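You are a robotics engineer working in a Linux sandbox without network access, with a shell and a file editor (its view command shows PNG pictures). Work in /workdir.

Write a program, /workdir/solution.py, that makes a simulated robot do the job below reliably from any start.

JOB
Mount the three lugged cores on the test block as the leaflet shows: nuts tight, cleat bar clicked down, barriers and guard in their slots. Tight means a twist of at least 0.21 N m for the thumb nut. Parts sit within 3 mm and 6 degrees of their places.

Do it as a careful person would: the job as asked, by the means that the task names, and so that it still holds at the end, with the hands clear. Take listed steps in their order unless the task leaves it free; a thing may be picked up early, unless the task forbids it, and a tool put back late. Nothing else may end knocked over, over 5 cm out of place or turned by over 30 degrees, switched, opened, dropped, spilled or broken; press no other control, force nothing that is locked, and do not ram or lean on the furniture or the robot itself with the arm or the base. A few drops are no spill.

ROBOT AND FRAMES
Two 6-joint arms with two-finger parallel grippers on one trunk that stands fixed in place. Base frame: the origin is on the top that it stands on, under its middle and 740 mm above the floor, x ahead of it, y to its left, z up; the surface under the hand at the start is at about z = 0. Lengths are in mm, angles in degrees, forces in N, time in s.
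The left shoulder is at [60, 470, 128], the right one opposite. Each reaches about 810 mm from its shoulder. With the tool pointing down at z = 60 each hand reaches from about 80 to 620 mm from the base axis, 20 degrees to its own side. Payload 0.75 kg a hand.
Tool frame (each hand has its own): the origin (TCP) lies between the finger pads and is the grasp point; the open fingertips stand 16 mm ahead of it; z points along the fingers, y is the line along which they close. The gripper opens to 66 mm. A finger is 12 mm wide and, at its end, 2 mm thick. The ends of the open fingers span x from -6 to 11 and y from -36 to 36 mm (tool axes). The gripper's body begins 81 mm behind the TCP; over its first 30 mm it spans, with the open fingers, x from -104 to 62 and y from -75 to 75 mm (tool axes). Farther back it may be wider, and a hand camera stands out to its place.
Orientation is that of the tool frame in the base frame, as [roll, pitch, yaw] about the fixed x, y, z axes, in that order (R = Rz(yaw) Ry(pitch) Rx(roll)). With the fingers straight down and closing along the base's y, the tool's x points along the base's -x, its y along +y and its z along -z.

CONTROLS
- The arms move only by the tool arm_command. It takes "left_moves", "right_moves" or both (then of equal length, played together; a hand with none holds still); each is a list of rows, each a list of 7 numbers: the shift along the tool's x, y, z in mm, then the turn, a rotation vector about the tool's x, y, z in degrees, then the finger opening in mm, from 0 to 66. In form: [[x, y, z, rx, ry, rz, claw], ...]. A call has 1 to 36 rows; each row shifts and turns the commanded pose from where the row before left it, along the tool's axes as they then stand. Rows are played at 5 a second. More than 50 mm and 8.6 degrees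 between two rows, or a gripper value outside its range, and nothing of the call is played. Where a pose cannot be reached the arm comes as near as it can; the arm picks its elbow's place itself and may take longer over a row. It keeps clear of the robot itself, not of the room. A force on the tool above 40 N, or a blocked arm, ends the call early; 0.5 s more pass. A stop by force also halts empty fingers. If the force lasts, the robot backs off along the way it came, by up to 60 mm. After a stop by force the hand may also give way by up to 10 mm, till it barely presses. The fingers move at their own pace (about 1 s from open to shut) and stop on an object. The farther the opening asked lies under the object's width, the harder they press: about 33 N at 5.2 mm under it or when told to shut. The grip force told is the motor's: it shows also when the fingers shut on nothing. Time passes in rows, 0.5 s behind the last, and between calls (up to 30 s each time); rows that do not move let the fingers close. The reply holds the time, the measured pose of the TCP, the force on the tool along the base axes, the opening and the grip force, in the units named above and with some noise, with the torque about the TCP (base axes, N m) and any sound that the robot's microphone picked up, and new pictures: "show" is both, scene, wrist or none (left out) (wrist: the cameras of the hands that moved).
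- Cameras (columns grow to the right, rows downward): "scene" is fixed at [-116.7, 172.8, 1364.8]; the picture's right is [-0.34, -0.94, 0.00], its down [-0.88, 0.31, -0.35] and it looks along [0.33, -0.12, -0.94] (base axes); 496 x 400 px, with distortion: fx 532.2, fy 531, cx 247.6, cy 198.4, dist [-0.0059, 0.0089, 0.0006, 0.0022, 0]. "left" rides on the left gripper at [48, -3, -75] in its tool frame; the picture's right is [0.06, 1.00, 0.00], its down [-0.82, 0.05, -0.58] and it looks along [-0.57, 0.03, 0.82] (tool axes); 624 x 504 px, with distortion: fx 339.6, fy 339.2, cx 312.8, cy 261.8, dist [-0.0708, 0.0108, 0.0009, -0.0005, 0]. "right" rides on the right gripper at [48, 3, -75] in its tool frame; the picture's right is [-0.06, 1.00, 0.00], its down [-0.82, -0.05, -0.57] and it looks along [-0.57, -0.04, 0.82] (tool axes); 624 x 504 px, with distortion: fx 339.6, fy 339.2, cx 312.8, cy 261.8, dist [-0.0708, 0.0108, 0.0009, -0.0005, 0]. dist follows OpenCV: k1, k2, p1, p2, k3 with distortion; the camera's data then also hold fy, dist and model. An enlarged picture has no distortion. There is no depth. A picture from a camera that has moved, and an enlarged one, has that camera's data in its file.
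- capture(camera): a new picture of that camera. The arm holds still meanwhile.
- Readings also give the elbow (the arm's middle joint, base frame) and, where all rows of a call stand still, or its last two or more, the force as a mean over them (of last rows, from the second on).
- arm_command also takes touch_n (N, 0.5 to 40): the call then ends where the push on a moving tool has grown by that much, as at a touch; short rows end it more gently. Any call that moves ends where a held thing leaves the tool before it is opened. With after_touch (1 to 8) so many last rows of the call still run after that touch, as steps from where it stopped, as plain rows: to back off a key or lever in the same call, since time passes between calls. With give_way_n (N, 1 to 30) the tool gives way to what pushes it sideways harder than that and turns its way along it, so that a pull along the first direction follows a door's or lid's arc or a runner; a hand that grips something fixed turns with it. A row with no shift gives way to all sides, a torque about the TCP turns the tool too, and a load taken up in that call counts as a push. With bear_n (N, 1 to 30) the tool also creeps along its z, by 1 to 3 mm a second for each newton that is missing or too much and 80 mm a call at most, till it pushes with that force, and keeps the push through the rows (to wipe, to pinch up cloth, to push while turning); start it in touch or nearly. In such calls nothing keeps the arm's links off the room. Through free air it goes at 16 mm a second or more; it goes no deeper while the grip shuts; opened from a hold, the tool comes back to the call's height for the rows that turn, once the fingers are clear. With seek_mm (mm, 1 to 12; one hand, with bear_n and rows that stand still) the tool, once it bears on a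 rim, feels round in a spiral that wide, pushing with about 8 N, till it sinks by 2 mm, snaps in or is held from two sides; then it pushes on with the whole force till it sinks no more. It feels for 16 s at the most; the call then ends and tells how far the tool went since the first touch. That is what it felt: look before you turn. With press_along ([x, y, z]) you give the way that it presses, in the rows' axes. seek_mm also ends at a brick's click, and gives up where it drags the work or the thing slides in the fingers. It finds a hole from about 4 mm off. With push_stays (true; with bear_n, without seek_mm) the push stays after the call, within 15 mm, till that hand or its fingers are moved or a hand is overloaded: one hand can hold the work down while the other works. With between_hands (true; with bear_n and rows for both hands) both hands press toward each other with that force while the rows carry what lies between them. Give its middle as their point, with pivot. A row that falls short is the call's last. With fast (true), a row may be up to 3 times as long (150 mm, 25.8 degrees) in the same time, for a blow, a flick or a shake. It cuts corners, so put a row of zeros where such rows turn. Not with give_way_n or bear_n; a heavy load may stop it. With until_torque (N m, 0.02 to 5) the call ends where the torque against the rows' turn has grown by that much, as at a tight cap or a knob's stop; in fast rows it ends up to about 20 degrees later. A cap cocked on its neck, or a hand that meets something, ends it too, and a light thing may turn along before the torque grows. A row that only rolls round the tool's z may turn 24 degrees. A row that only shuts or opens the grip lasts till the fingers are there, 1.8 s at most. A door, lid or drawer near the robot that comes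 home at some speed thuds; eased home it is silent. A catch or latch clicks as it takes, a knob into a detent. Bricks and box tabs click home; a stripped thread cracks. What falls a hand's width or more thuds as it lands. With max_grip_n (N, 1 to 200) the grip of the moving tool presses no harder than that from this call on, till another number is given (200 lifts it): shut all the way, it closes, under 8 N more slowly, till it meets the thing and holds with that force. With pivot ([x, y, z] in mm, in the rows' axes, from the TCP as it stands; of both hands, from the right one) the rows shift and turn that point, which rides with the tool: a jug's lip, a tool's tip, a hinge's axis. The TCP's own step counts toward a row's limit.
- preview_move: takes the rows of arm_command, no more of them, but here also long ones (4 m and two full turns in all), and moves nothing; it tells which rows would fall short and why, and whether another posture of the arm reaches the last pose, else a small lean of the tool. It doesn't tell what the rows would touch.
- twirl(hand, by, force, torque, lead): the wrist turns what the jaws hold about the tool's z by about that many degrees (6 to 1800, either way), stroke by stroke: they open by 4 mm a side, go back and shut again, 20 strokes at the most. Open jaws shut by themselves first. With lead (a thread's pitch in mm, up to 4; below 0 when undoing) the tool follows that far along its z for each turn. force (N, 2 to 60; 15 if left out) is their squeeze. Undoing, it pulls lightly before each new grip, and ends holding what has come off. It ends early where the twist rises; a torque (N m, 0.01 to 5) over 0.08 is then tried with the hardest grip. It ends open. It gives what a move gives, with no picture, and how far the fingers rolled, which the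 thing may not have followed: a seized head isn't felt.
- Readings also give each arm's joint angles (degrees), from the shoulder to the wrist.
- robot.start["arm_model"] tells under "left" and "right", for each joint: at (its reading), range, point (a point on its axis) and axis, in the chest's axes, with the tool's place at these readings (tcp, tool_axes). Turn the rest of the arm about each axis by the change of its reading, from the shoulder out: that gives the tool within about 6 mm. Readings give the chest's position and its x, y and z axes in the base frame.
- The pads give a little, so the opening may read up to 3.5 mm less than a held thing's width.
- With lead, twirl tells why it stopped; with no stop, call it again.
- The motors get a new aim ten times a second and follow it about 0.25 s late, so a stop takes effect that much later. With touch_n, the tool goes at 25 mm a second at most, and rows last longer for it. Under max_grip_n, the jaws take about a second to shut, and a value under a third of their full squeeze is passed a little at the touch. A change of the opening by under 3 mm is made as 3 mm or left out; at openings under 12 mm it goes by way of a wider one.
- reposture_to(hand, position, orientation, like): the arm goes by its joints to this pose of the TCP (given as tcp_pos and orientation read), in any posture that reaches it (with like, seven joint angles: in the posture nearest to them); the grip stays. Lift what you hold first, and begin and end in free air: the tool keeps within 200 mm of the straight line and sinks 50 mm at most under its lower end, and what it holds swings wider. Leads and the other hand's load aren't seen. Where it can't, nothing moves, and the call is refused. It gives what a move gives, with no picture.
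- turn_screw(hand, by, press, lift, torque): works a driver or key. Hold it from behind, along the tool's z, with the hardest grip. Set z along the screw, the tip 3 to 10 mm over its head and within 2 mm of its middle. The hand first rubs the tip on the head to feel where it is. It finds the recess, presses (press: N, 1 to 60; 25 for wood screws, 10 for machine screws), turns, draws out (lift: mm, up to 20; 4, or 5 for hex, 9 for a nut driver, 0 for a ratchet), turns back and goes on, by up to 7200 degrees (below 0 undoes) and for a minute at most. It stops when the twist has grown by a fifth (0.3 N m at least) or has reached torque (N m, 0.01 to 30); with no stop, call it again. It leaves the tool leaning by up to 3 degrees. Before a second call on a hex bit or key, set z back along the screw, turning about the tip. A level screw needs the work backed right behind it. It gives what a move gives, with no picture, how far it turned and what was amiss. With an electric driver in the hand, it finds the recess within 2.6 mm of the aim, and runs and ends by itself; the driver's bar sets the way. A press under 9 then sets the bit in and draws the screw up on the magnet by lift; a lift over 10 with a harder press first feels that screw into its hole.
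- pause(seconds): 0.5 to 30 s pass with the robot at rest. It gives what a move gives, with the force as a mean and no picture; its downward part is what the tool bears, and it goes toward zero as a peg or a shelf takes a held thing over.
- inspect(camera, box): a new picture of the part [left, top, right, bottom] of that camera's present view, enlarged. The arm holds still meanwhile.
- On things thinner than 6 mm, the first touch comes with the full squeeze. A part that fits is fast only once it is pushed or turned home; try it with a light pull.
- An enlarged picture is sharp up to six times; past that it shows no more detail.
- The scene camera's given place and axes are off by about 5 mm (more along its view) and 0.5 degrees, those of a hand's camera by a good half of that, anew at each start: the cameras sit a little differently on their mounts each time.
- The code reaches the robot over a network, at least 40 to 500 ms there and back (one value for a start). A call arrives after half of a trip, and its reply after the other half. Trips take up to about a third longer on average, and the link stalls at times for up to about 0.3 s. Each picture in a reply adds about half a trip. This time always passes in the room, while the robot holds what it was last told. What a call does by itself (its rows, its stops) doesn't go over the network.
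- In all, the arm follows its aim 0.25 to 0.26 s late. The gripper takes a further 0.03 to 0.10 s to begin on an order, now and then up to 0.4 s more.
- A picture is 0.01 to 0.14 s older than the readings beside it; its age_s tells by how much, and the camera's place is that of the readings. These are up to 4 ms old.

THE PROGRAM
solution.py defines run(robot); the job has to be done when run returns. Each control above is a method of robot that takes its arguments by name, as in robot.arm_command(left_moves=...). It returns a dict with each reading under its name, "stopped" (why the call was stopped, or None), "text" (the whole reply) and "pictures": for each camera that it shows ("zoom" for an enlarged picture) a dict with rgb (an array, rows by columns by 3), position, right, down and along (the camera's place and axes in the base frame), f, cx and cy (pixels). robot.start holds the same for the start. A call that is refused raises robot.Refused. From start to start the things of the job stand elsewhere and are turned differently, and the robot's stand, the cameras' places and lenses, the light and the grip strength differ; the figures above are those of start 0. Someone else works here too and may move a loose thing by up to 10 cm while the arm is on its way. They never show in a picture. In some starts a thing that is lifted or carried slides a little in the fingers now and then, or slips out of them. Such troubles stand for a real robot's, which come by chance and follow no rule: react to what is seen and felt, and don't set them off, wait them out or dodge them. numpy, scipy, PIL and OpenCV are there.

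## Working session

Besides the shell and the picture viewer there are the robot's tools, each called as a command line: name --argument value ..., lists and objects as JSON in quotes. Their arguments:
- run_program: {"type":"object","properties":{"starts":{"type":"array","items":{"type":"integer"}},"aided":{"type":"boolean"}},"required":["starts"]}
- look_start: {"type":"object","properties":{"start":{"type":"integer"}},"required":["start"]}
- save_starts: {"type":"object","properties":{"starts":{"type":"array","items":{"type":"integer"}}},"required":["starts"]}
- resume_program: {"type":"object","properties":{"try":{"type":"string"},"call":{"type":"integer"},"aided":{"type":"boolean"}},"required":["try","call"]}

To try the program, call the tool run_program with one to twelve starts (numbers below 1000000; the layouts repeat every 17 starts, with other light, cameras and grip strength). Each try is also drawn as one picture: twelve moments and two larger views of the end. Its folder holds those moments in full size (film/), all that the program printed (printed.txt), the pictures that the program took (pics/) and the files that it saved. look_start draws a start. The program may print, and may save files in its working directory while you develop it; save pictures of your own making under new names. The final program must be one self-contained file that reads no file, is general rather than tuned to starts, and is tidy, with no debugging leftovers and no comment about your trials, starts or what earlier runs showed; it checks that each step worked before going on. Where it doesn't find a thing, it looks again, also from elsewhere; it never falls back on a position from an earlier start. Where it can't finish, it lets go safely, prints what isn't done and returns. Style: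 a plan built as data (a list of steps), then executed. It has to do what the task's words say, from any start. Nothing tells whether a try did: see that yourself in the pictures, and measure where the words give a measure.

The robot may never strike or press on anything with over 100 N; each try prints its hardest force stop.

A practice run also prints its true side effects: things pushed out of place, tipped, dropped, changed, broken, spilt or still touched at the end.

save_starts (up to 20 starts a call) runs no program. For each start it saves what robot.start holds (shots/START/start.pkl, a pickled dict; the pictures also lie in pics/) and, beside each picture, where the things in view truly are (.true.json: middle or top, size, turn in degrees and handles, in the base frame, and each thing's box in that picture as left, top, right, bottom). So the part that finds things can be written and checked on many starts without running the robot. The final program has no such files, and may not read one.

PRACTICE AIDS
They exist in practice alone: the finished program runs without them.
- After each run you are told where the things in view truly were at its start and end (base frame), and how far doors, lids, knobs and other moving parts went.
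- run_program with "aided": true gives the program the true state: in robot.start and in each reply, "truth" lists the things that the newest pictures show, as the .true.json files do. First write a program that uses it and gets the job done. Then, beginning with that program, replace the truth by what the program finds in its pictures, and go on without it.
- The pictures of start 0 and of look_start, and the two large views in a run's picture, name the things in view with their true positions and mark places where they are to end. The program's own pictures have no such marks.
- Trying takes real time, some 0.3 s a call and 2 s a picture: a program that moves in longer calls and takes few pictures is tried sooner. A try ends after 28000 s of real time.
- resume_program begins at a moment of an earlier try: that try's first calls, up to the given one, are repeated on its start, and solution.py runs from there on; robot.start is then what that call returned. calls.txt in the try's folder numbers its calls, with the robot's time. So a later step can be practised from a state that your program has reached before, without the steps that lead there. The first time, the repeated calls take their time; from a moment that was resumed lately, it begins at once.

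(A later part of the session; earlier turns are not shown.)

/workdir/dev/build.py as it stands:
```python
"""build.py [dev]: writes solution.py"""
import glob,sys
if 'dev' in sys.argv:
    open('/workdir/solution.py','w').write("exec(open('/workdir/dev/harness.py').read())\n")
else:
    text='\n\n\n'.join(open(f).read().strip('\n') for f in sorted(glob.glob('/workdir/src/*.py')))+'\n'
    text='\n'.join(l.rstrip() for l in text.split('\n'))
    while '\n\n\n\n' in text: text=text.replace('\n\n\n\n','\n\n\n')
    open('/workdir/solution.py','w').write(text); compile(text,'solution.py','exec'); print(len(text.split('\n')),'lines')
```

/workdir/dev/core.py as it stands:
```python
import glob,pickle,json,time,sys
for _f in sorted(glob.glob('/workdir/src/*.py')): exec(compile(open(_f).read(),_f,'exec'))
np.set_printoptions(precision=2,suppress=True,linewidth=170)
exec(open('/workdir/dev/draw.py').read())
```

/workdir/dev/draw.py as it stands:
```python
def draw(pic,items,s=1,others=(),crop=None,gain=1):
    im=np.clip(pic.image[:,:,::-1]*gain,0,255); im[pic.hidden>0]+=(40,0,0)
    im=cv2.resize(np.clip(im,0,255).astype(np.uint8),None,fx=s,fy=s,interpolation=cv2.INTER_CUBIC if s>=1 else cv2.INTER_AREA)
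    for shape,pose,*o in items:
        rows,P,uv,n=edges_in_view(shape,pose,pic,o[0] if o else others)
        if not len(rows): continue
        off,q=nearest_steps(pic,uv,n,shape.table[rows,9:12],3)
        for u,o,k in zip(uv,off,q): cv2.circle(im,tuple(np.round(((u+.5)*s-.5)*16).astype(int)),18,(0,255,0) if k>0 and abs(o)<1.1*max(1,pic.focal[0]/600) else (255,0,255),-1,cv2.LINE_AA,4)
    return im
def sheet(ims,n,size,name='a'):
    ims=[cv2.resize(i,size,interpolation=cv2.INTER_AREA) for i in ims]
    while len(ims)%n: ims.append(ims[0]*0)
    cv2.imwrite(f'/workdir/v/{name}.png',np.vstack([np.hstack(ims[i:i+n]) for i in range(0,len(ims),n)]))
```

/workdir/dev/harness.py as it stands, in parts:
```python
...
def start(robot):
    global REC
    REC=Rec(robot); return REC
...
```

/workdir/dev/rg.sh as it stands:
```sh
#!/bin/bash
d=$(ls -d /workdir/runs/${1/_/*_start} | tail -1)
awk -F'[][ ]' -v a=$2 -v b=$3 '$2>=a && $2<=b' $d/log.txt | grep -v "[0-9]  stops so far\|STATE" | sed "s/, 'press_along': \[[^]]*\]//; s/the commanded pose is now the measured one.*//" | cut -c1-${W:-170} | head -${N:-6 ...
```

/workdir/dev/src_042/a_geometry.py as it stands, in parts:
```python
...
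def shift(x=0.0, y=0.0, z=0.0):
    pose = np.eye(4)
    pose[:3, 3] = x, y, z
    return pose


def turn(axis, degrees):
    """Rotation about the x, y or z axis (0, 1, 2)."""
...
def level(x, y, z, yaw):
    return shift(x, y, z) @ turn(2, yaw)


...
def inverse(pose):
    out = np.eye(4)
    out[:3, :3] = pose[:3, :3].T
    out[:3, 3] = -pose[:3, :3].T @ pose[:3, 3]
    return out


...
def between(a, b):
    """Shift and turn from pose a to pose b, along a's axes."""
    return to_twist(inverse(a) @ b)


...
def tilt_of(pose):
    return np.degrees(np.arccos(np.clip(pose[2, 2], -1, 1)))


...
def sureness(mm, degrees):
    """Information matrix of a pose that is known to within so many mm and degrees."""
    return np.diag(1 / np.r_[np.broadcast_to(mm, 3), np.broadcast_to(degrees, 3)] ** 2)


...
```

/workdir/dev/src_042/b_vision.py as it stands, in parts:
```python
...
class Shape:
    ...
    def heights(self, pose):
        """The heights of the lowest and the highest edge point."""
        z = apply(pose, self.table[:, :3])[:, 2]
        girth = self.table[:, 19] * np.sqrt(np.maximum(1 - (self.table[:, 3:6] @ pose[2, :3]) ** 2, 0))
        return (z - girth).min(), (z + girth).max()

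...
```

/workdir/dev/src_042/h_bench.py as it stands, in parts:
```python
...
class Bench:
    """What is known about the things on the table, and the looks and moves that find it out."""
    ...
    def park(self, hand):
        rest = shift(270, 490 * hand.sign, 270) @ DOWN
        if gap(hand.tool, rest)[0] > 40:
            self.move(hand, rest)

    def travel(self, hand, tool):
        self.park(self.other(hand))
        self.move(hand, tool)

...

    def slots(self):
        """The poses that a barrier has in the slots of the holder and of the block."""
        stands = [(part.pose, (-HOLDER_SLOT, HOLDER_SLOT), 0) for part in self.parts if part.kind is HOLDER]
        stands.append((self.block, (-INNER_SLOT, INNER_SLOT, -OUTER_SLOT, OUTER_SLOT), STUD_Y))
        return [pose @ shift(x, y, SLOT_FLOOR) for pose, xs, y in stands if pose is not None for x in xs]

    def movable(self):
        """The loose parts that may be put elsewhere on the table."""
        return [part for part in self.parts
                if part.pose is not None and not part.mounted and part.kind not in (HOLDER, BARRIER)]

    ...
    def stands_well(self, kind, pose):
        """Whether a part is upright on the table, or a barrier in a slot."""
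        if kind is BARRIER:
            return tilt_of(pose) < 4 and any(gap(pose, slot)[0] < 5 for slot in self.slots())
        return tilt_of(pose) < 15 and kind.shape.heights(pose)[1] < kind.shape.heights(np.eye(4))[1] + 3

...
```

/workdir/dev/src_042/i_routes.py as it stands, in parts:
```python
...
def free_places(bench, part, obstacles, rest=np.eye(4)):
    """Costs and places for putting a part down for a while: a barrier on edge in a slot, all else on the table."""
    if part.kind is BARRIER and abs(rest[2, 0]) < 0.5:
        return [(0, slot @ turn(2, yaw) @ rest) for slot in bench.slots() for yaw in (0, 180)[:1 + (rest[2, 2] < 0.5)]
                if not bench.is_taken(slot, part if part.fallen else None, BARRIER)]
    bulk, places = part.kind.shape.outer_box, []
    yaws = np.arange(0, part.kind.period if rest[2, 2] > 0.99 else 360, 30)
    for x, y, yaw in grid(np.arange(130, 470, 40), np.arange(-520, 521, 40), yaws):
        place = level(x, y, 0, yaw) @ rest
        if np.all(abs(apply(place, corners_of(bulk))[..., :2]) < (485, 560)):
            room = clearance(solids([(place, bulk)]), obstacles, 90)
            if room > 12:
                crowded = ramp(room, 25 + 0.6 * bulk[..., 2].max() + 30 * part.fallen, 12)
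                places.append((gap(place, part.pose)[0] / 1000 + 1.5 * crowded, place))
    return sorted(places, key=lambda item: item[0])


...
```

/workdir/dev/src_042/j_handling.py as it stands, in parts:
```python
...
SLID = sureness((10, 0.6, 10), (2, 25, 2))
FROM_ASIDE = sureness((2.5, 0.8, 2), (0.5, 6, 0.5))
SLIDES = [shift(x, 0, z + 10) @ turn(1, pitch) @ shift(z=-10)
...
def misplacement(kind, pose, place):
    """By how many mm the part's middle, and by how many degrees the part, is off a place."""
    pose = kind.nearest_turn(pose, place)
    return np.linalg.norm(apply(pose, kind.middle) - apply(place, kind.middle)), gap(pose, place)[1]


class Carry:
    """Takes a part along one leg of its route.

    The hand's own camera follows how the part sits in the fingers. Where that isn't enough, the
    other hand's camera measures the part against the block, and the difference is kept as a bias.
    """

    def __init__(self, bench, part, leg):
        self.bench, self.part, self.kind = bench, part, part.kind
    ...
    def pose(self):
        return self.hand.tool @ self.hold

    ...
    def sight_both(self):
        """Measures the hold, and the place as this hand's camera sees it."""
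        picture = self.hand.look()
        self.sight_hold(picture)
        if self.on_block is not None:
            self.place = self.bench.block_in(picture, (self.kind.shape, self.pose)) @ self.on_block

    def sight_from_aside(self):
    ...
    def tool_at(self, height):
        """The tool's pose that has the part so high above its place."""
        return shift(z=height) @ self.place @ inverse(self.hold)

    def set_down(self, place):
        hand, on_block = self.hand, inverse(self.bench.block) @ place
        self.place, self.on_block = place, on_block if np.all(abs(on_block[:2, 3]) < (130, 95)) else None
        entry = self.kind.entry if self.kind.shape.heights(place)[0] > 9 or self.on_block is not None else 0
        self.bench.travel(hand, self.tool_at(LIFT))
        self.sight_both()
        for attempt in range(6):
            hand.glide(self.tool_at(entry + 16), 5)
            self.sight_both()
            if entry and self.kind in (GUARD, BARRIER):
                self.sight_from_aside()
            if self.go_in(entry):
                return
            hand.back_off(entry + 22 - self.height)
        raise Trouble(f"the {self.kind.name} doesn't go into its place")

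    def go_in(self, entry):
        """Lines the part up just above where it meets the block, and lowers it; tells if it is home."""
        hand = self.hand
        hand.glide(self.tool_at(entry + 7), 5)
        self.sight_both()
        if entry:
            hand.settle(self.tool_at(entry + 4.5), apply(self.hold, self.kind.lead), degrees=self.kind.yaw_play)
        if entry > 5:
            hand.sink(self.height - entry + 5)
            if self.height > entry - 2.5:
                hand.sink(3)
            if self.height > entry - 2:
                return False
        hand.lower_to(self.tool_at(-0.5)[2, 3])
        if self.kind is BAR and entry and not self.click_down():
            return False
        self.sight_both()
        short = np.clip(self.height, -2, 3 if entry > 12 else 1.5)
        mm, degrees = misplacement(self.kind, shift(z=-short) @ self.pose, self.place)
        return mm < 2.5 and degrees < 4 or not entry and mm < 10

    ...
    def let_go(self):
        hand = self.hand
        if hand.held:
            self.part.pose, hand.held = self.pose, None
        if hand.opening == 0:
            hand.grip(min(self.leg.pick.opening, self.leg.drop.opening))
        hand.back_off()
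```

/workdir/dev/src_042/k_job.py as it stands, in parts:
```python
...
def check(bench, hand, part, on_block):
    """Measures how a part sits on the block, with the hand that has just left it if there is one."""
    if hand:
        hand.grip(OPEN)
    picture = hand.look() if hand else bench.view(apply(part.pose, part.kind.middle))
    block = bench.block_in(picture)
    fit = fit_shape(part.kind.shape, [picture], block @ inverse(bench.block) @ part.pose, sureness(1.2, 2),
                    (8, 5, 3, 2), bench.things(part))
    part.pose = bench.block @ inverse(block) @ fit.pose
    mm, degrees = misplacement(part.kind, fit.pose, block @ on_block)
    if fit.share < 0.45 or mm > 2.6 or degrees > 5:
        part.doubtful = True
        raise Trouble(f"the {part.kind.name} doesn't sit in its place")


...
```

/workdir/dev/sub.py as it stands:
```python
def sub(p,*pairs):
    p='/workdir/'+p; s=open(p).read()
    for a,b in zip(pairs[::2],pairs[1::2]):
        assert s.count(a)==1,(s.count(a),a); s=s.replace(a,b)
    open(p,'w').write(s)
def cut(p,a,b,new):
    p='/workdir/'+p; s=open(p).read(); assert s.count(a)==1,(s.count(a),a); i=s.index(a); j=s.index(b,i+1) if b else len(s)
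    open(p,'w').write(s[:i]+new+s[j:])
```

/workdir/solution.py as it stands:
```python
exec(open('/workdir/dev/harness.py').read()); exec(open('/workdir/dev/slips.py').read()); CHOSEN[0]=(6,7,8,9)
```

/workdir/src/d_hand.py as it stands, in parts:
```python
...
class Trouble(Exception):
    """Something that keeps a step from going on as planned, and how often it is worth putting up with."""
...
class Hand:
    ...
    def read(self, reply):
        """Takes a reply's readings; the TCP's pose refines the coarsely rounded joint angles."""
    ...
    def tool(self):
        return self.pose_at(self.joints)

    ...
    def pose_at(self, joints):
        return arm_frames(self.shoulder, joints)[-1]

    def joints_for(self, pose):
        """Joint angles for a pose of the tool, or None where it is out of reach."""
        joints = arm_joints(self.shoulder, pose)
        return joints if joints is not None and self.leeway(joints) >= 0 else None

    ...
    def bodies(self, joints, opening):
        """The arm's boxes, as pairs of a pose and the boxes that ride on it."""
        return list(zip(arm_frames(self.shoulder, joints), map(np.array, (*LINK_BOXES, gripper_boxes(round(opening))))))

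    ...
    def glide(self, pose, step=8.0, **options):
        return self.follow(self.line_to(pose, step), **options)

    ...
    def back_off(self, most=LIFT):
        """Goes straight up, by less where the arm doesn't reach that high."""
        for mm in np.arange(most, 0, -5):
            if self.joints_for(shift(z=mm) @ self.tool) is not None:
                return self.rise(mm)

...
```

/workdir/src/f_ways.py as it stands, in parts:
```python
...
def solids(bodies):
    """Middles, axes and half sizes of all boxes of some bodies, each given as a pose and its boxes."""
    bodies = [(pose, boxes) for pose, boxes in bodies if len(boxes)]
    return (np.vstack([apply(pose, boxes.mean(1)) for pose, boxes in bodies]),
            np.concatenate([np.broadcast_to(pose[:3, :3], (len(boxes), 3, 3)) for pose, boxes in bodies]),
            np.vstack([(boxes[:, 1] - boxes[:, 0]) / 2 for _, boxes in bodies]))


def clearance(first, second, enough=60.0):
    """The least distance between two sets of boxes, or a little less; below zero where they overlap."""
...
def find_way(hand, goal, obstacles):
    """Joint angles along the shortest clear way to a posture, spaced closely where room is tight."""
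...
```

```bash
cd /workdir; python3 - <<'E'
exec(open('/workdir/dev/sub.py').read())
sub('src/j_handling.py','FROM_ASIDE = sureness((2.5, 0.8, 2), (0.5, 6, 0.5))','FROM_ASIDE = sureness((2.5, 0.2, 2), (0.15, 6, 0.15))\nNUDGES = (0, 0, 1.8, -1.8, 3.5, -3.5)')
cut('src/j_handling.py','    def set_down(self, place):','    def go_in(self','''    def aim_at(self, place):
        on_block = inverse(self.bench.block) @ place
        self.place, self.on_block = place, on_block if np.all(abs(on_block[:2, 3]) < (130, 95)) else None

    def set_down(self, place):
        """Lowers the part into a place; where it misses a slot, it is tried a little to either side."""
        hand = self.hand
        self.aim_at(place)
        entry = self.kind.entry if self.kind.shape.heights(place)[0] > 9 or self.on_block is not None else 0
        slotted = entry > 0 and self.kind in (GUARD, BARRIER)
        self.bench.travel(hand, self.tool_at(LIFT))
        self.sight_both()
        for nudge in NUDGES:
            if slotted and nudge:
                self.aim_at(place @ shift(x=nudge))
            hand.glide(self.tool_at(entry + 16), 5)
            self.sight_both()
            if slotted and (self.edge_on or self.kind is GUARD):
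                self.sight_from_aside()
            if self.go_in(entry):
                return
            hand.back_off(entry + 22 - self.height)
        raise Trouble(f"the {self.kind.name} doesn't go into its place")

''')
sub('src/j_handling.py','self.part.pose, hand.held = self.pose, None','self.part.pose, hand.held = not_below(self.pose, self.place), None',
'class Carry:','''def not_below(pose, place):
    """A part can't sink into what it stands on, whatever was measured."""
    return shift(z=max(place[2, 3] - pose[2, 3], 0)) @ pose


class Carry:''')
sub('src/k_job.py','''    part.pose = bench.block @ inverse(block) @ fit.pose
    mm, degrees = misplacement(part.kind, fit.pose, block @ on_block)
''','''    part.pose = not_below(bench.block @ inverse(block) @ fit.pose, bench.block @ on_block)
    mm, degrees = misplacement(part.kind, part.pose, bench.block @ on_block)
''')
cut('src/h_bench.py','    def slots(self):','    def movable(self):','''    def block_slots(self):
        """The poses that a barrier has in the block's slots."""
        return [self.block @ shift(x, STUD_Y, SLOT_FLOOR) for x in (-INNER_SLOT, INNER_SLOT, -OUTER_SLOT, OUTER_SLOT)]

    def slots(self):
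        """The same for the holder's slots too."""
        holders = [part.pose for part in self.parts if part.kind is HOLDER and part.pose is not None]
        return [pose @ shift(x, 0, SLOT_FLOOR) for pose in holders for x in (-HOLDER_SLOT, HOLDER_SLOT)] + self.block_slots()

''')
sub('src/h_bench.py','return tilt_of(pose) < 4 and any(gap(pose, slot)[0] < 5 for slot in self.slots())','return tilt_of(pose) < 18 and any(gap(pose, slot)[0] < 5 for slot in self.slots())')
sub('src/i_routes.py','for slot in bench.slots() for yaw','for slot in bench.block_slots() for yaw')
E
(OMP_NUM_THREADS=1 timeout 570 python3 dev/plan.py | cut -c1-330)
```

```text
0 48s |gua!L:0(0.3) L:0(0.1) |L:8(1.3) |L:20(3.6) |R:27(2.2) TL:0/42 |R:8(0.9) TL:0/42 |R:0(0.1) TR:0/42 |R:0(0.2) |R:27(2.8) |R:0(1.5) |L:14(0.9)
1 42s |L:20(0.9) |L:0(0.1) |L:0(0.5) |L:0(0.3) TL:0/42 |R:14(1.0) TL:0/42 |R:0(0.2) TR:0/42 |R:14(0.9) |R:27(4.7) |R:0(1.7) |L:0(0.1)
2 47s |L:8(0.7) |L:0(0.1) |L:0(0.6) |L:24(1.7) TL:0/42 |R:20(1.5) TL:0/42 |R:0(0.4) TR:0/42 |R:8(0.7) |R:40(5.5) |R:14(2.3) |L:8(0.6)
3 27s |R:0(0.3) |R:8(0.6) |R:8(1.7) |R:14(0.9) TR:14/30 |L:40(3.0) TR:24/30 |L:20(0.9) TL:20/30 |L:0(0.1) |L:27(2.9) |L:34(2.9) |R:40(3.7)
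4 37s |L:0(0.2) |gua!L:8(0.5) L:0(0.3) |R:14(1.8) |L:14(0.9) TL:0/42 |R:8(0.7) TL:0/42 |R:8(0.5) TR:0/42 |R:0(0.2) |R:27(2.8) |R:0(1.5) |L:14(0.9)
5 93s |L:0(0.2) |L:0(0.1) |L:0(1.5) |L:34(2.2) TL:0/42 |R:0>(0.3) L:14(0.9) TL:0/42 |R:20(1.6) TL:0/42 |L:0(0.1) |L:14(4.1) |R:14>(2.3) L:0(2.4) |L:0(0.1)
6 42s |R:27(2.7) |L:0>(0.2) R:0(1.6) |L:0>(0.2) R:0(1.8) |R:8(0.5) TR:0/42 |R:0(0.0) TR:0/42 |R:8(0.4) TR:0/42 |R:0(1.9) |R:0(1.3) |R:0(1.2) |L:40(1.9)
7 58s |L:0(0.3) |L:0>(6.2) L:0(0.1) |L:0(3.0) |L:20(0.9) TL:0/42 |L:46(2.3) TL:0/42 |R:20(1.1) TL:0/42 |R:20(1.4) |R:8>(1.9) L:8(3.4) |R:34(3.8) |L:0(0.1)
8 51s |L:0(0.1) |L:0(0.3) |L:20(3.5) |L:8(1.2) TL:0/42 |R:8(0.8) TL:0/42 |R:0(0.1) TR:0/42 |R:8(0.6) |R:27(2.8) |R:0(1.5) |L:14(0.9)
9 43s |R:20(4.3) |L:8(0.8) |L:14(3.1) |L:14(0.9) TL:0/42 |R:8(0.7) TL:0/42 |R:27(1.2) TR:0/42 |R:0(0.2) |R:20(2.8) |R:0(1.4) |L:14(0.8)
10 44s |L:8(0.6) |L:8>(2.4) R:0(0.5) |L:0>(0.2) R:8(2.0) |R:27(4.4) TR:0/42 |R:46(3.0) TR:0/42 |R:46(4.2) TR:0/42 |R:14(0.9) |R:0(1.3) |R:0(1.2) |L:27(1.4)
11 39s |L:0(0.1) |L:0(0.1) |L:20(3.1) |L:40(2.1) TL:0/42 |R:34(2.4) TL:0/42 |R:20(1.1) TL:0/42 |R:20(1.2) |R:8>(1.9) L:14(3.5) |R:27(3.6) |L:0(0.1)
12 94s |L:8(0.5) |L:0(0.2) |L:0(1.0) |L:40(3.0) TL:0/42 |R:24(1.4) TL:0/42 |R:0(0.4) TR:0/42 |R:8(0.7) |R:40(4.7) |R:14(2.2) |L:0(0.4)
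13 45s |L:0(0.3) |L:20(2.8) |L:20(4.3) |L:0(0.1) TL:0/42 |R:14(0.8) TL:0/42 |R:0(0.1) TR:0/42 |R:0(0.2) |R:27(2.9) |R:0(1.6) |L:14(0.9)
14 68s |L:14(2.4) |L:0(0.7) |L:0(0.1) |L:34(1.8) TL:0/42 |R:0>(0.0) L:0(0.3) TL:0/42 |R:30(1.9) TL:0/42 |R:34(1.8) |L:27(2.6) |L:34(3.7) |L:0(0.1)
15 44s |L:20(2.1) |L:0(0.3) |L:20(4.0) |R:27(1.9) TL:0/42 |R:8(0.8) TL:0/42 |R:0(0.1) TR:0/42 |R:0(0.2) |R:27(2.8) |R:0(1.5) |L:14(0.9)
16 48s |L:0(0.7) |R:36r>(10.8) R:0(0.1) |L:0>(0.2) R:0(1.6) |R:0(0.5) TR:0/42 |R:0(0.4) TR:0/42 |R:0(0.1) TR:0/42 |R:0(0.1) |R:0(1.3) |R:0(1.2) |L:40(2.0)
```

```bash
cd /workdir; python3 dev/build.py dev; cat solution.py
```

```text
exec(open('/workdir/dev/harness.py').read())
```

run_program --starts '[44,30,32,16,22,24]' --aided true

```text
start 44: the program ran to its end; ended at 3203 s after 1291 calls; force stops 0; side effects: none; picture: runs/043_start44/film.png
truly, at the start (base frame, mm): lugged core middle [252.0, 126.0, 9.0], turned -53.0 degrees; lugged core middle [116.0, 271.0, 9.0], turned 40.0 degrees; lugged core middle [251.0, 280.0, 9.0], turned -5.0 degrees; phase barrier middle [276.0, -302.0, 42.0], turned -85.0 degrees; phase barrier middle [281.0, -361.0, 42.0], turned -85.0 degrees; terminal guard middle [408.0, 197.0, 47.0], turned -108.0 degrees; thumb nut middle [78.0, -46.0, 9.0], turned 147.0 degrees; thumb nut middle [34.0, -331.0, 9.0], turned -93.0 degrees; thumb nut middle [10.0, -115.0, 9.0], turned 70.0 degrees; cleat bar middle [386.0, -501.0, 12.0], turned 134.0 degrees; slotted plywood holder middle [278.0, -331.0, 13.0], turned -85.0 degrees; leaflet middle [518.0, -183.0, 133.0], turned -83.0 degrees
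truly, at the end (base frame, mm): lugged core middle [206.0, -100.0, 41.0], turned -90.0 degrees; lugged core middle [206.0, -175.0, 41.0], turned -90.0 degrees; lugged core middle [208.0, -25.0, 41.0], turned -90.0 degrees; phase barrier middle [276.0, -302.0, 42.0], turned -85.0 degrees; phase barrier middle [281.0, -361.0, 42.0], turned -85.0 degrees; terminal guard middle [408.0, 197.0, 47.0], turned -108.0 degrees; thumb nut middle [270.0, -25.0, 45.0], turned 100.0 degrees; thumb nut middle [34.0, -331.0, 9.0], turned -93.0 degrees; thumb nut middle [294.0, -112.0, 24.0], turned 83.0 degrees; cleat bar middle [386.0, -501.0, 12.0], turned 134.0 degrees; slotted plywood holder middle [278.0, -331.0, 13.0], turned -85.0 degrees; leaflet middle [518.0, -183.0, 133.0], turned -83.0 degrees
Stopped: the right arm was stopped on its way. Not done: thumb nut tight on the yellow core; thumb nut tight on the blue core; cleat bar clicked down; barrier between red and yellow; barrier between yellow and blue; guard in its slots.

start 30: the program ran to its end; ended at 1579 s after 655 calls; force stops 0; side effects: none; picture: runs/043_start30/film.png
truly, at the start (base frame, mm): lugged core middle [389.0, 177.0, 9.0], turned -105.0 degrees; lugged core middle [488.0, 36.0, 9.0], turned -13.0 degrees; lugged core middle [253.0, 458.0, 9.0], turned 62.0 degrees; phase barrier middle [378.0, -210.0, 42.0], turned -95.0 degrees; phase barrier middle [373.0, -269.0, 42.0], turned -95.0 degrees; terminal guard middle [477.0, 410.0, 47.0], turned -47.0 degrees; thumb nut middle [268.0, 177.0, 9.0], turned -64.0 degrees; thumb nut middle [261.0, -269.0, 9.0], turned -146.0 degrees; thumb nut middle [200.0, -399.0, 9.0], turned 43.0 degrees; cleat bar middle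 [536.0, -330.0, 12.0], turned -40.0 degrees; slotted plywood holder middle [375.0, -239.0, 13.0], turned -95.0 degrees; leaflet middle [675.0, 12.0, 133.0], turned -88.0 degrees
truly, at the end (base frame, mm): lugged core middle [308.0, 0.0, 41.0], turned -90.0 degrees; lugged core middle [306.0, -75.0, 41.0], turned -90.0 degrees; lugged core middle [308.0, 75.0, 41.0], turned -90.0 degrees; phase barrier middle [370.0, 38.0, 42.0], turned 90.0 degrees; phase barrier middle [370.0, -37.0, 42.0], turned -90.0 degrees; terminal guard middle [370.0, 0.0, 59.0], turned -90.0 degrees; thumb nut middle [370.0, 75.0, 45.0], turned -47.0 degrees; thumb nut middle [370.0, 0.0, 45.0], turned 176.0 degrees; thumb nut middle [370.0, -75.0, 45.0], turned 37.0 degrees; cleat bar middle [265.0, 0.0, 63.0], turned 90.0 degrees; slotted plywood holder middle [375.0, -242.0, 13.0], turned -96.0 degrees

start 32: the program ran to its end; ended at 1650 s after 640 calls; force stops 0; side effects: none; picture: runs/043_start32/film.png
truly, at the start (base frame, mm): lugged core middle [488.0, 52.0, 9.0], turned -27.0 degrees; lugged core middle [355.0, 245.0, 9.0], turned 129.0 degrees; lugged core middle [189.0, 300.0, 9.0], turned 67.0 degrees; phase barrier middle [355.0, -284.0, 42.0], turned -114.0 degrees; phase barrier middle [331.0, -339.0, 42.0], turned -114.0 degrees; terminal guard middle [489.0, 349.0, 47.0], turned 91.0 degrees; thumb nut middle [325.0, -177.0, 9.0], turned 97.0 degrees; thumb nut middle [220.0, -301.0, 9.0], turned 156.0 degrees; thumb nut middle [244.0, -195.0, 9.0], turned -116.0 degrees; cleat bar middle [499.0, -201.0, 12.0], turned -109.0 degrees; slotted plywood holder middle [343.0, -311.0, 13.0], turned -114.0 degrees; leaflet middle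 [677.0, -11.0, 133.0], turned -87.0 degrees
truly, at the end (base frame, mm): lugged core middle [307.0, 0.0, 41.0], turned -89.0 degrees; lugged core middle [307.0, -75.0, 41.0], turned -90.0 degrees; lugged core middle [308.0, 75.0, 41.0], turned -90.0 degrees; phase barrier middle [369.0, 38.0, 42.0], turned 90.0 degrees; phase barrier middle [371.0, -37.0, 42.0], turned -90.0 degrees; terminal guard middle [370.0, 0.0, 59.0], turned 90.0 degrees; thumb nut middle [370.0, 75.0, 45.0], turned -169.0 degrees; thumb nut middle [370.0, -75.0, 45.0], turned 104.0 degrees; thumb nut middle [370.0, 0.0, 45.0], turned -167.0 degrees; cleat bar middle [265.0, 0.0, 63.0], turned -90.0 degrees; slotted plywood holder middle [343.0, -311.0, 13.0], turned -114.0 degrees

start 16: the program ran to its end; ended at 1791 s after 689 calls; force stops 0; side effects: none; picture: runs/043_start16/film.png
truly, at the start (base frame, mm): lugged core middle [325.0, 160.0, 9.0], turned 130.0 degrees; lugged core middle [80.0, -73.0, 9.0], turned -173.0 degrees; lugged core middle [296.0, 312.0, 9.0], turned -76.0 degrees; phase barrier middle [300.0, -307.0, 42.0], turned -99.0 degrees; phase barrier middle [291.0, -367.0, 42.0], turned -99.0 degrees; terminal guard middle [441.0, 237.0, 47.0], turned 90.0 degrees; thumb nut middle [467.0, -145.0, 9.0], turned 28.0 degrees; thumb nut middle [146.0, -329.0, 9.0], turned -71.0 degrees; thumb nut middle [570.0, -342.0, 9.0], turned -105.0 degrees; cleat bar middle [472.0, -294.0, 12.0], turned 76.0 degrees; slotted plywood holder middle [296.0, -337.0, 13.0], turned -99.0 degrees; leaflet middle [653.0, -97.0, 133.0], turned -90.0 degrees
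truly, at the end (base frame, mm): lugged core middle [306.0, -100.0, 41.0], turned -90.0 degrees; lugged core middle [307.0, -175.0, 41.0], turned -90.0 degrees; lugged core middle [308.0, -25.0, 41.0], turned -90.0 degrees; phase barrier middle [370.0, -62.0, 42.0], turned -90.0 degrees; phase barrier middle [370.0, -137.0, 42.0], turned -90.0 degrees; terminal guard middle [371.0, -100.0, 59.0], turned 90.0 degrees; thumb nut middle [370.0, -25.0, 45.0], turned 31.0 degrees; thumb nut middle [370.0, -175.0, 45.0], turned -167.0 degrees; thumb nut middle [370.0, -100.0, 45.0], turned -10.0 degrees; cleat bar middle [265.0, -100.0, 63.0], turned 90.0 degrees; slotted plywood holder middle [296.0, -337.0, 13.0], turned -99.0 degrees

start 22: the program ran to its end; ended at 1695 s after 693 calls; force stops 0; side effects: none; picture: runs/043_start22/film.png
truly, at the start (base frame, mm): lugged core middle [308.0, 343.0, 9.0], turned 93.0 degrees; lugged core middle [245.0, 414.0, 9.0], turned -87.0 degrees; lugged core middle [206.0, 521.0, 9.0], turned -28.0 degrees; phase barrier middle [258.0, -72.0, 42.0], turned -77.0 degrees; phase barrier middle [271.0, -130.0, 42.0], turned -77.0 degrees; terminal guard middle [465.0, 565.0, 47.0], turned -10.0 degrees; thumb nut middle [288.0, -206.0, 9.0], turned -70.0 degrees; thumb nut middle [106.0, -94.0, 9.0], turned 140.0 degrees; thumb nut middle [176.0, -145.0, 9.0], turned 93.0 degrees; cleat bar middle [449.0, 144.0, 12.0], turned 113.0 degrees; slotted plywood holder middle [264.0, -101.0, 13.0], turned -77.0 degrees; leaflet middle [634.0, 180.0, 133.0], turned -90.0 degrees
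truly, at the end (base frame, mm): lugged core middle [258.0, 150.0, 41.0], turned -90.0 degrees; lugged core middle [258.0, 75.0, 41.0], turned -90.0 degrees; lugged core middle [257.0, 226.0, 41.0], turned -90.0 degrees; phase barrier middle [321.0, 188.0, 42.0], turned 90.0 degrees; phase barrier middle [321.0, 113.0, 42.0], turned 90.0 degrees; terminal guard middle [321.0, 150.0, 59.0], turned -90.0 degrees; thumb nut middle [320.0, 75.0, 45.0], turned 163.0 degrees; thumb nut middle [320.0, 225.0, 45.0], turned -102.0 degrees; thumb nut middle [320.0, 150.0, 45.0], turned 128.0 degrees; cleat bar middle [215.0, 150.0, 63.0], turned 90.0 degrees

start 24: the program ran to its end; ended at 1829 s after 697 calls; force stops 0; side effects: none; picture: runs/043_start24/film.png
truly, at the start (base frame, mm): lugged core middle [482.0, 135.0, 9.0], turned -14.0 degrees; lugged core middle [202.0, 175.0, 9.0], turned -9.0 degrees; lugged core middle [409.0, 277.0, 9.0], turned 60.0 degrees; phase barrier middle [347.0, -92.0, 42.0], turned -78.0 degrees; phase barrier middle [360.0, -151.0, 42.0], turned -78.0 degrees; terminal guard middle [493.0, 498.0, 47.0], turned -22.0 degrees; thumb nut middle [450.0, -250.0, 9.0], turned -6.0 degrees; thumb nut middle [191.0, -178.0, 9.0], turned 143.0 degrees; thumb nut middle [144.0, 77.0, 9.0], turned 9.0 degrees; cleat bar middle [136.0, -302.0, 12.0], turned -47.0 degrees; slotted plywood holder middle [353.0, -121.0, 13.0], turned -78.0 degrees; leaflet middle [650.0, 77.0, 133.0], turned -89.0 degrees
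truly, at the end (base frame, mm): lugged core middle [307.0, 100.0, 41.0], turned -90.0 degrees; lugged core middle [307.0, 26.0, 41.0], turned -90.0 degrees; lugged core middle [308.0, 175.0, 41.0], turned -90.0 degrees; phase barrier middle [370.0, 138.0, 42.0], turned 90.0 degrees; phase barrier middle [370.0, 63.0, 42.0], turned -90.0 degrees; terminal guard middle [370.0, 100.0, 59.0], turned -90.0 degrees; thumb nut middle [370.0, 25.0, 45.0], turned -34.0 degrees; thumb nut middle [370.0, 100.0, 45.0], turned -6.0 degrees; thumb nut middle [370.0, 175.0, 45.0], turned -30.0 degrees; cleat bar middle [265.0, 100.0, 63.0], turned -90.0 degrees
```

```bash
cd /workdir; cat dev/dr.sh; G="STEP|FALLEN|PICK|TROUBLE|STOP|GO_IN F|END" W=210 N=70 dev/dr.sh 043_44 300 1300
```

```text
#!/bin/bash
d=$(ls -d /workdir/runs/${1/_/*_start} | tail -1)
grep -E "${G:-STEP|DROP|FALLEN|anyhow|PICK|TROUBLE|RECOV|NOT F|again|STOP|drop failed|GO_IN F|Error}" $d/log.txt | grep -v until_torque | sed -E 's/grasp \([^)]*\) //; s/np.float64//g; s/\(.truth., //; s/ cost / c /; s/open [0-9.]* [0-9.]* //; s/(-?[0-9]+)\.[0-9] /\1 /g; s/STOP stopped in row/STOP/; s/; the commanded.*//; s/^\[([0-9]+) [0-9]+\]/\1/; s/, .\([-0-9. ]*\).\)$//' | awk -v a=${2:-0} -v b=${3:-9999} '$1>=a && $1<=b' | cut -c1-${W:-150} | head -${N:-90}
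375 STEP thumb nut tight on the yellow core
377 PICK thumb nut right c 1 1 (14 -115 0 | 165 t0.0) -> (273 -99 43 | 170 t0.0) 
403  GO_IN False (17 -1 -0 0 7 -0.3) F [1.6, 1.8, 7.6]
420 TROUBLE in check : the thumb nut doesn't sit in its place
420 STEP thumb nut tight on the yellow core
435 FALLEN thumb nut (321 -140 16.0) -> None False [([270.0, -25.0, 45.0], 0), ([34.0, -331.0, 9.0], 0), ([294.0, -112.0, 24.0], 52)])
542 FALLEN thumb nut (470 129 16.0) -> None False [([270.0, -25.0, 45.0], 0), ([34.0, -331.0, 9.0], 0), ([294.0, -112.0, 24.0], 52)])
548 FALLEN thumb nut (411 196 16.0) -> None False [([270.0, -25.0, 45.0], 0), ([34.0, -331.0, 9.0], 0), ([294.0, -112.0, 24.0], 52)])
558 PICK thumb nut right c 3 1 (35 -331 0 | -128 t0.0) -> (273 -99 43 | 170 t0.0) 
561 TROUBLE in move : the right arm was stopped on its way
562 STEP thumb nut tight on the yellow core
575 FALLEN thumb nut (320 -140 16.0) -> None False [([270.0, -25.0, 45.0], 0), ([34.0, -331.0, 9.0], 0), ([294.0, -112.0, 24.0], 52)])
681 FALLEN thumb nut (469 126 16.0) -> None False [([270.0, -25.0, 45.0], 0), ([34.0, -331.0, 9.0], 0), ([294.0, -112.0, 24.0], 52)])
687 FALLEN thumb nut (409 193 16.0) -> None False [([270.0, -25.0, 45.0], 0), ([34.0, -331.0, 9.0], 0), ([294.0, -112.0, 24.0], 52)])
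697 PICK thumb nut right c 3 0 (35 -331 0 | -138 t0.0) -> (273 -99 43 | 170 t0.0) 
700 TROUBLE in move : the right arm was stopped on its way
701 STEP thumb nut tight on the yellow core
715 FALLEN thumb nut (320 -140 16.0) -> None False [([270.0, -25.0, 45.0], 0), ([34.0, -331.0, 9.0], 0), ([294.0, -112.0, 24.0], 52)])
825 FALLEN thumb nut (470 129 16.0) -> None False [([270.0, -25.0, 45.0], 0), ([34.0, -331.0, 9.0], 0), ([294.0, -112.0, 24.0], 52)])
831 FALLEN thumb nut (411 198 16.0) -> None False [([270.0, -25.0, 45.0], 0), ([34.0, -331.0, 9.0], 0), ([294.0, -112.0, 24.0], 52)])
841 PICK thumb nut right c 3 1 (35 -331 0 | -128 t0.0) -> (273 -99 43 | 160 t0.0) 
844 TROUBLE in move : the right arm was stopped on its way
845 STEP thumb nut tight on the yellow core
859 FALLEN thumb nut (320 -140 16.0) -> None False [([270.0, -25.0, 45.0], 0), ([34.0, -331.0, 9.0], 0), ([294.0, -112.0, 24.0], 52)])
973 FALLEN thumb nut (470 132 16.0) -> None False [([270.0, -25.0, 45.0], 0), ([34.0, -331.0, 9.0], 0), ([294.0, -112.0, 24.0], 52)])
979 FALLEN thumb nut (407 187 16.0) -> None False [([270.0, -25.0, 45.0], 0), ([34.0, -331.0, 9.0], 0), ([294.0, -112.0, 24.0], 52)])
989 PICK thumb nut right c 4 0 (35 -331 0 | -138 t0.0) -> (273 -99 43 | 170 t0.0) 
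992 TROUBLE in move : the right arm was stopped on its way
993 STEP thumb nut tight on the yellow core
1006 FALLEN thumb nut (320 -140 16.0) -> None False [([270.0, -25.0, 45.0], 0), ([34.0, -331.0, 9.0], 0), ([294.0, -112.0, 24.0], 52)])
1026 TROUBLE in mount : neither hand can bring the thumb nut there
1026 STEP thumb nut tight on the yellow core
1139 FALLEN thumb nut (470 127 16.0) -> None False [([270.0, -25.0, 45.0], 0), ([34.0, -331.0, 9.0], 0), ([294.0, -112.0, 24.0], 52)])
1145 FALLEN thumb nut (413 202 16.0) -> None False [([270.0, -25.0, 45.0], 0), ([34.0, -331.0, 9.0], 0), ([294.0, -112.0, 24.0], 52)])
1155 PICK thumb nut right c 4 0 (35 -331 0 | -148 t0.0) -> (273 -99 43 | 170 t0.0) 
1158 TROUBLE in move : the right arm was stopped on its way
1159 STEP thumb nut tight on the yellow core
1269 FALLEN thumb nut (471 129 16.0) -> None False [([270.0, -25.0, 45.0], 0), ([34.0, -331.0, 9.0], 0), ([294.0, -112.0, 24.0], 52)])
1275 FALLEN thumb nut (411 194 16.0) -> None False [([270.0, -25.0, 45.0], 0), ([34.0, -331.0, 9.0], 0), ([294.0, -112.0, 24.0], 52)])
1285 PICK thumb nut right c 3 1 (35 -331 0 | -128 t0.0) -> (273 -99 43 | 170 t0.0) 
1288 TROUBLE in move : the right arm was stopped on its way
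```

```bash
cd /workdir; dev/rg.sh 043_44 375 436 | cut -c1-230; echo ...; dev/rg.sh 043_44 556 562 | cut -c1-500
```

```text
[375 929]  CHECK thumb nut (-0.3 0.5 0.1 2.4 0.9 0.0) 66 66
[375 929] STEP thumb nut tight on the yellow core
[377 935] PICK thumb nut right grasp (-7.2 0.0 20.4 0.0 134.0 0.0) cost 1.8 1.1 open 51 51 (14.1 -115.2 0.0 | 165.8 t0.0) -> (273.6 -99.5 43.0 | 170.1 t0.0) 
[380 949]  part (-0.2 -0.9 -1.7 -0.0 0.7 0.0) 57 66
[382 951]  part (0.6 0.2 0.1 -0.1 0.9 -0.0) 52 66
[386 957]  settled 3 el 123 (0.3 -0.5 -0.7) (-0.5 -0.1 0.5)
[387 959]  lowered -0.3 True F [1.7, 1.5, 4.5]
[391 964]  hold (-0.2 -0.2 -0.8 0.4 0.7 -0.2) 23 49 slid 28 48 w 27.9
[393 970]  hold (-0.2 -0.2 -0.8 0.4 0.7 -0.2) 29 48 slid 31 48 w 27.9
[393 970]    block (-0.8 0.2 0.6 0.1 0.1 -0.2) 211 277 part off (1.5 -0.8 55.4 -0.2 0.1 0.6)
[395 974]  hold (-0.2 -0.2 -0.8 0.4 0.7 -0.2) 21 49 slid 25 40 w 27.9
[395 974]    block (-0.3 0.4 1.2 0.1 0.2 -0.3) 212 276 part off (0.5 1.3 17.3 0.3 -0.2 0.1)
[397 976]  hold (7.9 0.0 -10.0 -0.4 -3.7 0.3) 21 49 slid 28 48 w 27.9
[397 976]    block (-0.2 0.7 0.8 0.1 0.2 -0.3) 207 273 part off (-11.0 0.4 11.4 1.1 -4.5 0.2)
[400 983]  settled 3 el 82 (0.1 0.0 0.7) (-0.3 -0.0 0.5)
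[402 985]  lowered 1.8 True F [1.6, 1.8, 7.6]
[403 985]  hold (-4.0 0.0 1.5 -1.0 3.7 0.9) 14 48 slid 19 34 w 27.8
[403 985]    block (0.1 1.0 1.2 0.1 0.2 -0.3) 201 242 part off (17.3 -1.1 -0.2 0.8 7.1 -0.3)
[403 985]  GO_IN False (17.3 -1.1 -0.2 0.8 7.1 -0.3) F [1.6, 1.8, 7.6]
[406 990]  hold (-9.7 -0.1 6.6 -0.3 1.1 0.5) 4 32 slid 36 54 w 26.2
[406 990]    block (-0.4 0.5 0.8 0.2 0.2 -0.3) 232 297 part off (6.5 0.1 21.9 -0.9 -2.3 -0.7)
[408 993]  hold (-11.8 -0.8 9.9 -0.2 0.3 2.4) 24 43 slid 42 55 w 26.2
[408 993]    block (-0.3 0.8 0.7 0.1 0.2 -0.3) 233 302 part off (5.0 -0.9 9.4 1.3 -0.8 -0.8)
[413 1002]  settled 5 el 74 (0.1 -0.5 -0.9) (-0.6 -0.3 0.9)
[415 1005]  lowered -0.5 True F [2.0, 0.8, 1.9]
[416 1005]  hold (-11.8 -0.8 9.9 -0.2 0.3 2.4) 33 57 slid 35 55 w 26.2
[416 1005]    block (-0.2 0.8 1.0 0.1 0.1 -0.3) 203 274 part off (0.8 0.4 -1.2 0.8 -0.0 -0.3)
[416 1005]  GO_IN True (0.8 0.4 -1.2 0.8 -0.0 -0.3) F [2.0, 0.8, 1.9]
[420 1012] TROUBLE in check : the thumb nut doesn't sit in its place
[420 1012] STEP thumb nut tight on the yellow core
[424 1025] spot thumb nut (274.1 -101.8 43.1 | 169.4 t0.4) -> None [(12, 66), (13, 40)]
[426 1027] spot thumb nut (318.7 -61.3 0.0 | 2.0 t0.0) -> None [(5, 36)]
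[428 1030] spot thumb nut (181.3 -140.0 0.0 | 2.0 t0.0) -> None [(2, 23), (12, 37)]
[435 1047] FALLEN thumb nut (321.3 -140.4 16.0) -> None False ('truth', [([270.0, -25.0, 45.0], 0), ([34.0, -331.0, 9.0], 0), ([294.0, -112.0, 24.0], 52)])
...
[558 1354] spot thumb nut (362.7 164.0 0.0 | -1.0 t0.0) -> None [(0, 66), (0, 12)]
[558 1354] PICK thumb nut right grasp (-7.2 0.0 20.4 0.0 134.0 0.0) cost 3.0 1.1 open 43 51 (35.7 -331.5 0.0 | -128.1 t0.0) -> (273.6 -99.5 43.0 | 170.1 t0.0) 
[561 1374]   arm_command right   11  right hand out of reach, approached as far as the arm can: row 10 (row 10: the arm would meet the robot's body; short by 3.0 mm and 2
[561 1374] TROUBLE in move : the right arm was stopped on its way
[562 1377] STEP thumb nut tight on the yellow core
```

```bash
cd /workdir; grep -n "robot's body" runs/043_start44/log.txt | head -3 | cut -c1-700; grep -l "robot's body" runs/*/log.txt; cd dev; python3 show.py 043_44 391 393 395 397 403 406 408 416 n=4 s=1 crop=160,130,460,400 z=1.3
```

```text
234:[561 1374]   arm_command right   11  right hand out of reach, approached as far as the arm can: row 10 (row 10: the arm would meet the robot's body; short by 3.0 mm and 2.0 degrees) F [1.2, 0.9, 2.6] T [-0.06, -0.06, -0.08] w 66.0
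275:[700 1728]   arm_command right   7  right hand out of reach, approached as far as the arm can: row 4 (row 4: the arm would meet the robot's body; short by 7.0 mm and 4.0 degrees) F [2.0, -0.4, 3.8] T [-0.16, -0.08, 0.0] w 66.0
318:[844 2088]   arm_command right   11  right hand out of reach, approached as far as the arm can: row 10 (row 10: the arm would meet the robot's body; short by 4.0 mm and 3.0 degrees) F [1.4, 1.3, 3.7] T [-0.11, -0.08, 0.0] w 66.0
runs/018_start8/log.txt
runs/022_start8/log.txt
runs/023_start8/log.txt
runs/033_start5/log.txt
runs/043_start22/log.txt
runs/043_start44/log.txt
```

View /workdir/v/a.png

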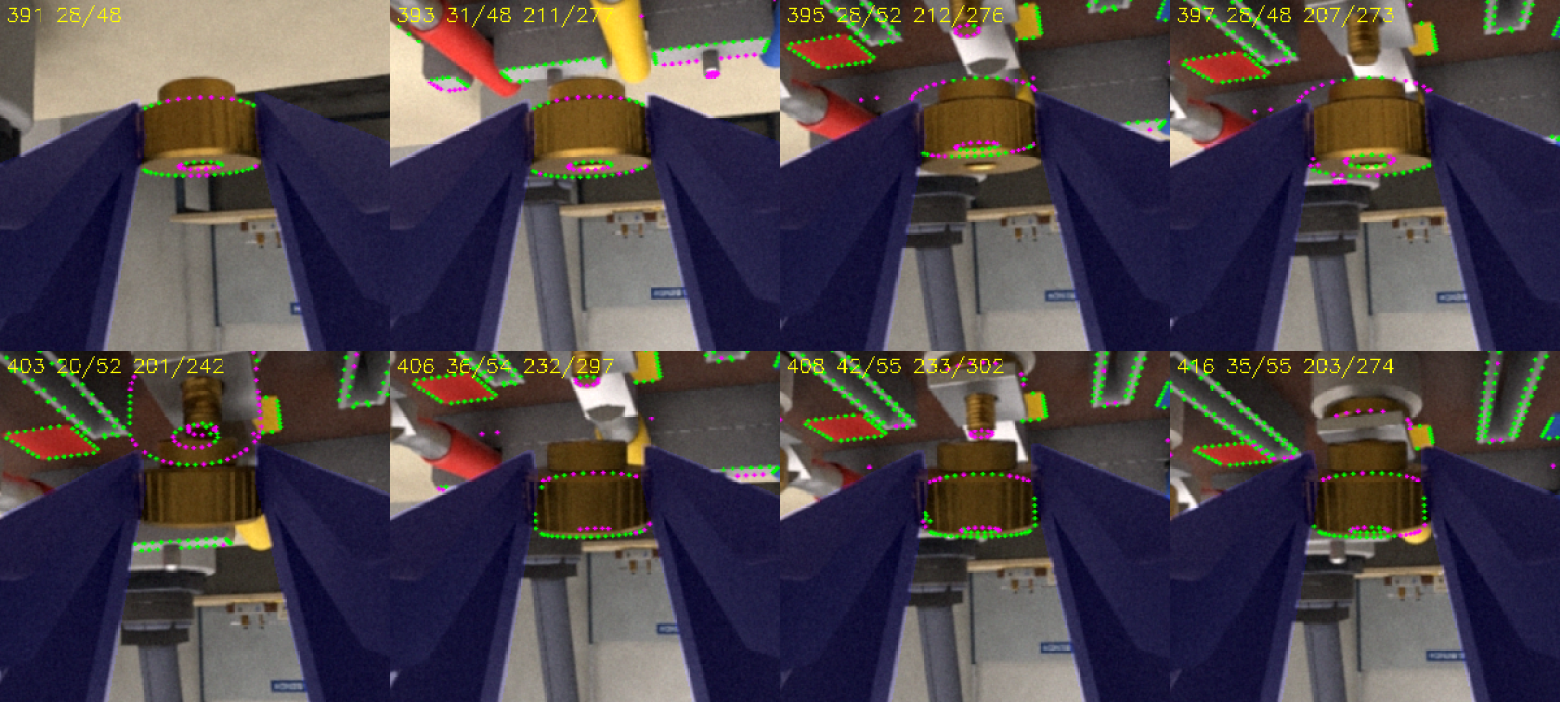

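```bash
cd /workdir; grep -h "robot's body" runs/043_start22/log.txt runs/033_start5/log.txt | cut -c1-330; cat > dev/prev.py <<'E'
"""experiment: where does the robot say that it would meet its body"""
def run(robot):
    robot=start(robot); b=Bench(robot); rng=np.random.default_rng(int(abs(b.hands[0].tool[0,3])*100)); out=[]
    for h in b.hands: b.park(h)
    st=solids([(np.eye(4),STAND)])
    while len(out)<700:
        h=b.hands[rng.integers(2)]
        if rng.random()<.7:
            a=rng.uniform(-1.75,1.3); r=rng.uniform(90,260); xy=h.shoulder[:2]+r*np.array([np.cos(a),np.sin(a)*h.sign])
        else:
            a=rng.uniform(-2,2); r=rng.uniform(60,190); xy=r*np.array([np.cos(a),np.sin(a)])
        T=level(*xy,rng.uniform(5,110),rng.uniform(0,360))@DOWN@turn(1,rng.uniform(-54,54))
        j=h.joints_for(T)
        if j is None: continue
        arm=h.bodies(j,66); c1=clearance(solids(arm[2:]),st); c2=clearance(solids(arm[4:]),solids(arm[:2]))
        if c1<-5 or c2<10 or min(c1,c2-20)>45: continue
        try: way=find_way(h,j,st)
        except Trouble: continue
        idx=np.unique(np.linspace(0,len(way)-1,min(len(way),12)).round().astype(int)); poses=[h.tool]+[h.pose_at(way[i]) for i in idx]
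        rows=[[*map(float,between(p,q)),66.] for p,q in itertools.pairwise(poses)]
        try: t=robot._r.preview_move(**{h.side+'_moves':rows})['text']
        except robot.Refused as e: t='REFUSED '+str(e)
        out.append((h.side,way[idx],c1,c2,t))
    pickle.dump(out,open('prev.pkl','wb'))
E
echo "exec(open('/workdir/dev/harness.py').read()); exec(open('/workdir/dev/prev.py').read())" > solution.py
```

```text
[59 162]   arm_command left   13  left hand out of reach, approached as far as the arm can: row 12 (row 12: the arm would meet the robot's body; short by 4.0 mm and 1.0 degrees) F [5.3, 1.1, 2.3] T [-0.11, 0.12, -0.07] w 66.0
[65 174]   arm_command left   6  left hand out of reach, approached as far as the arm can: row 1 (row 1: the arm would meet the robot's body; short by 5.0 mm and 0.0 degrees) F [1.8, -0.4, 4.2] T [0.03, 0.09, -0.11] w 66.0
[67 176]   arm_command left   9  left hand out of reach, approached as far as the arm can: row 1 (row 1: the arm would meet the robot's body; short by 8.0 mm and 1.0 degrees) F [1.6, 0.6, 4.1] T [-0.04, 0.03, -0.14] w 32.0
[68 177]   arm_command left   5  left hand out of reach, approached as far as the arm can: row 1 (row 1: the arm would meet the robot's body; short by 10.0 mm and 0.0 degrees) F [1.7, 1.9, 4.4] T [0.07, 0.13, 0.03] w 32.0
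[74 189]   arm_command left   5  left hand out of reach, approached as far as the arm can: row 2 (row 2: the arm would meet the robot's body; short by 7.0 mm and 1.0 degrees) F [2.7, 0.0, 4.2] T [-0.03, 0.13, 0.06] w 66.0
[76 191]   arm_command left   8  left hand out of reach, approached as far as the arm can: row 1 (row 1: the arm would meet the robot's body; short by 8.0 mm and 1.0 degrees) F [1.0, 0.8, 2.8] T [-0.03, 0.04, 0.0] w 32.0
[62 176]   arm_command left  6  left hand out of reach, approached as far as the arm can: row 2 (row 2: the arm would meet the robot's body; short by 4.0 mm and 0.0 degrees) F [1.2, -0.1, 4.5] T [-0.01, 0.14, 0.03] w 66.0
[64 178]   arm_command left  8  left hand out of reach, approached as far as the arm can: row 1 (row 1: the arm would meet the robot's body; short by 8.0 mm and 1.0 degrees) F [4.5, 1.1, 2.8] T [0.0, 0.18, 0.04] w 32.0
```

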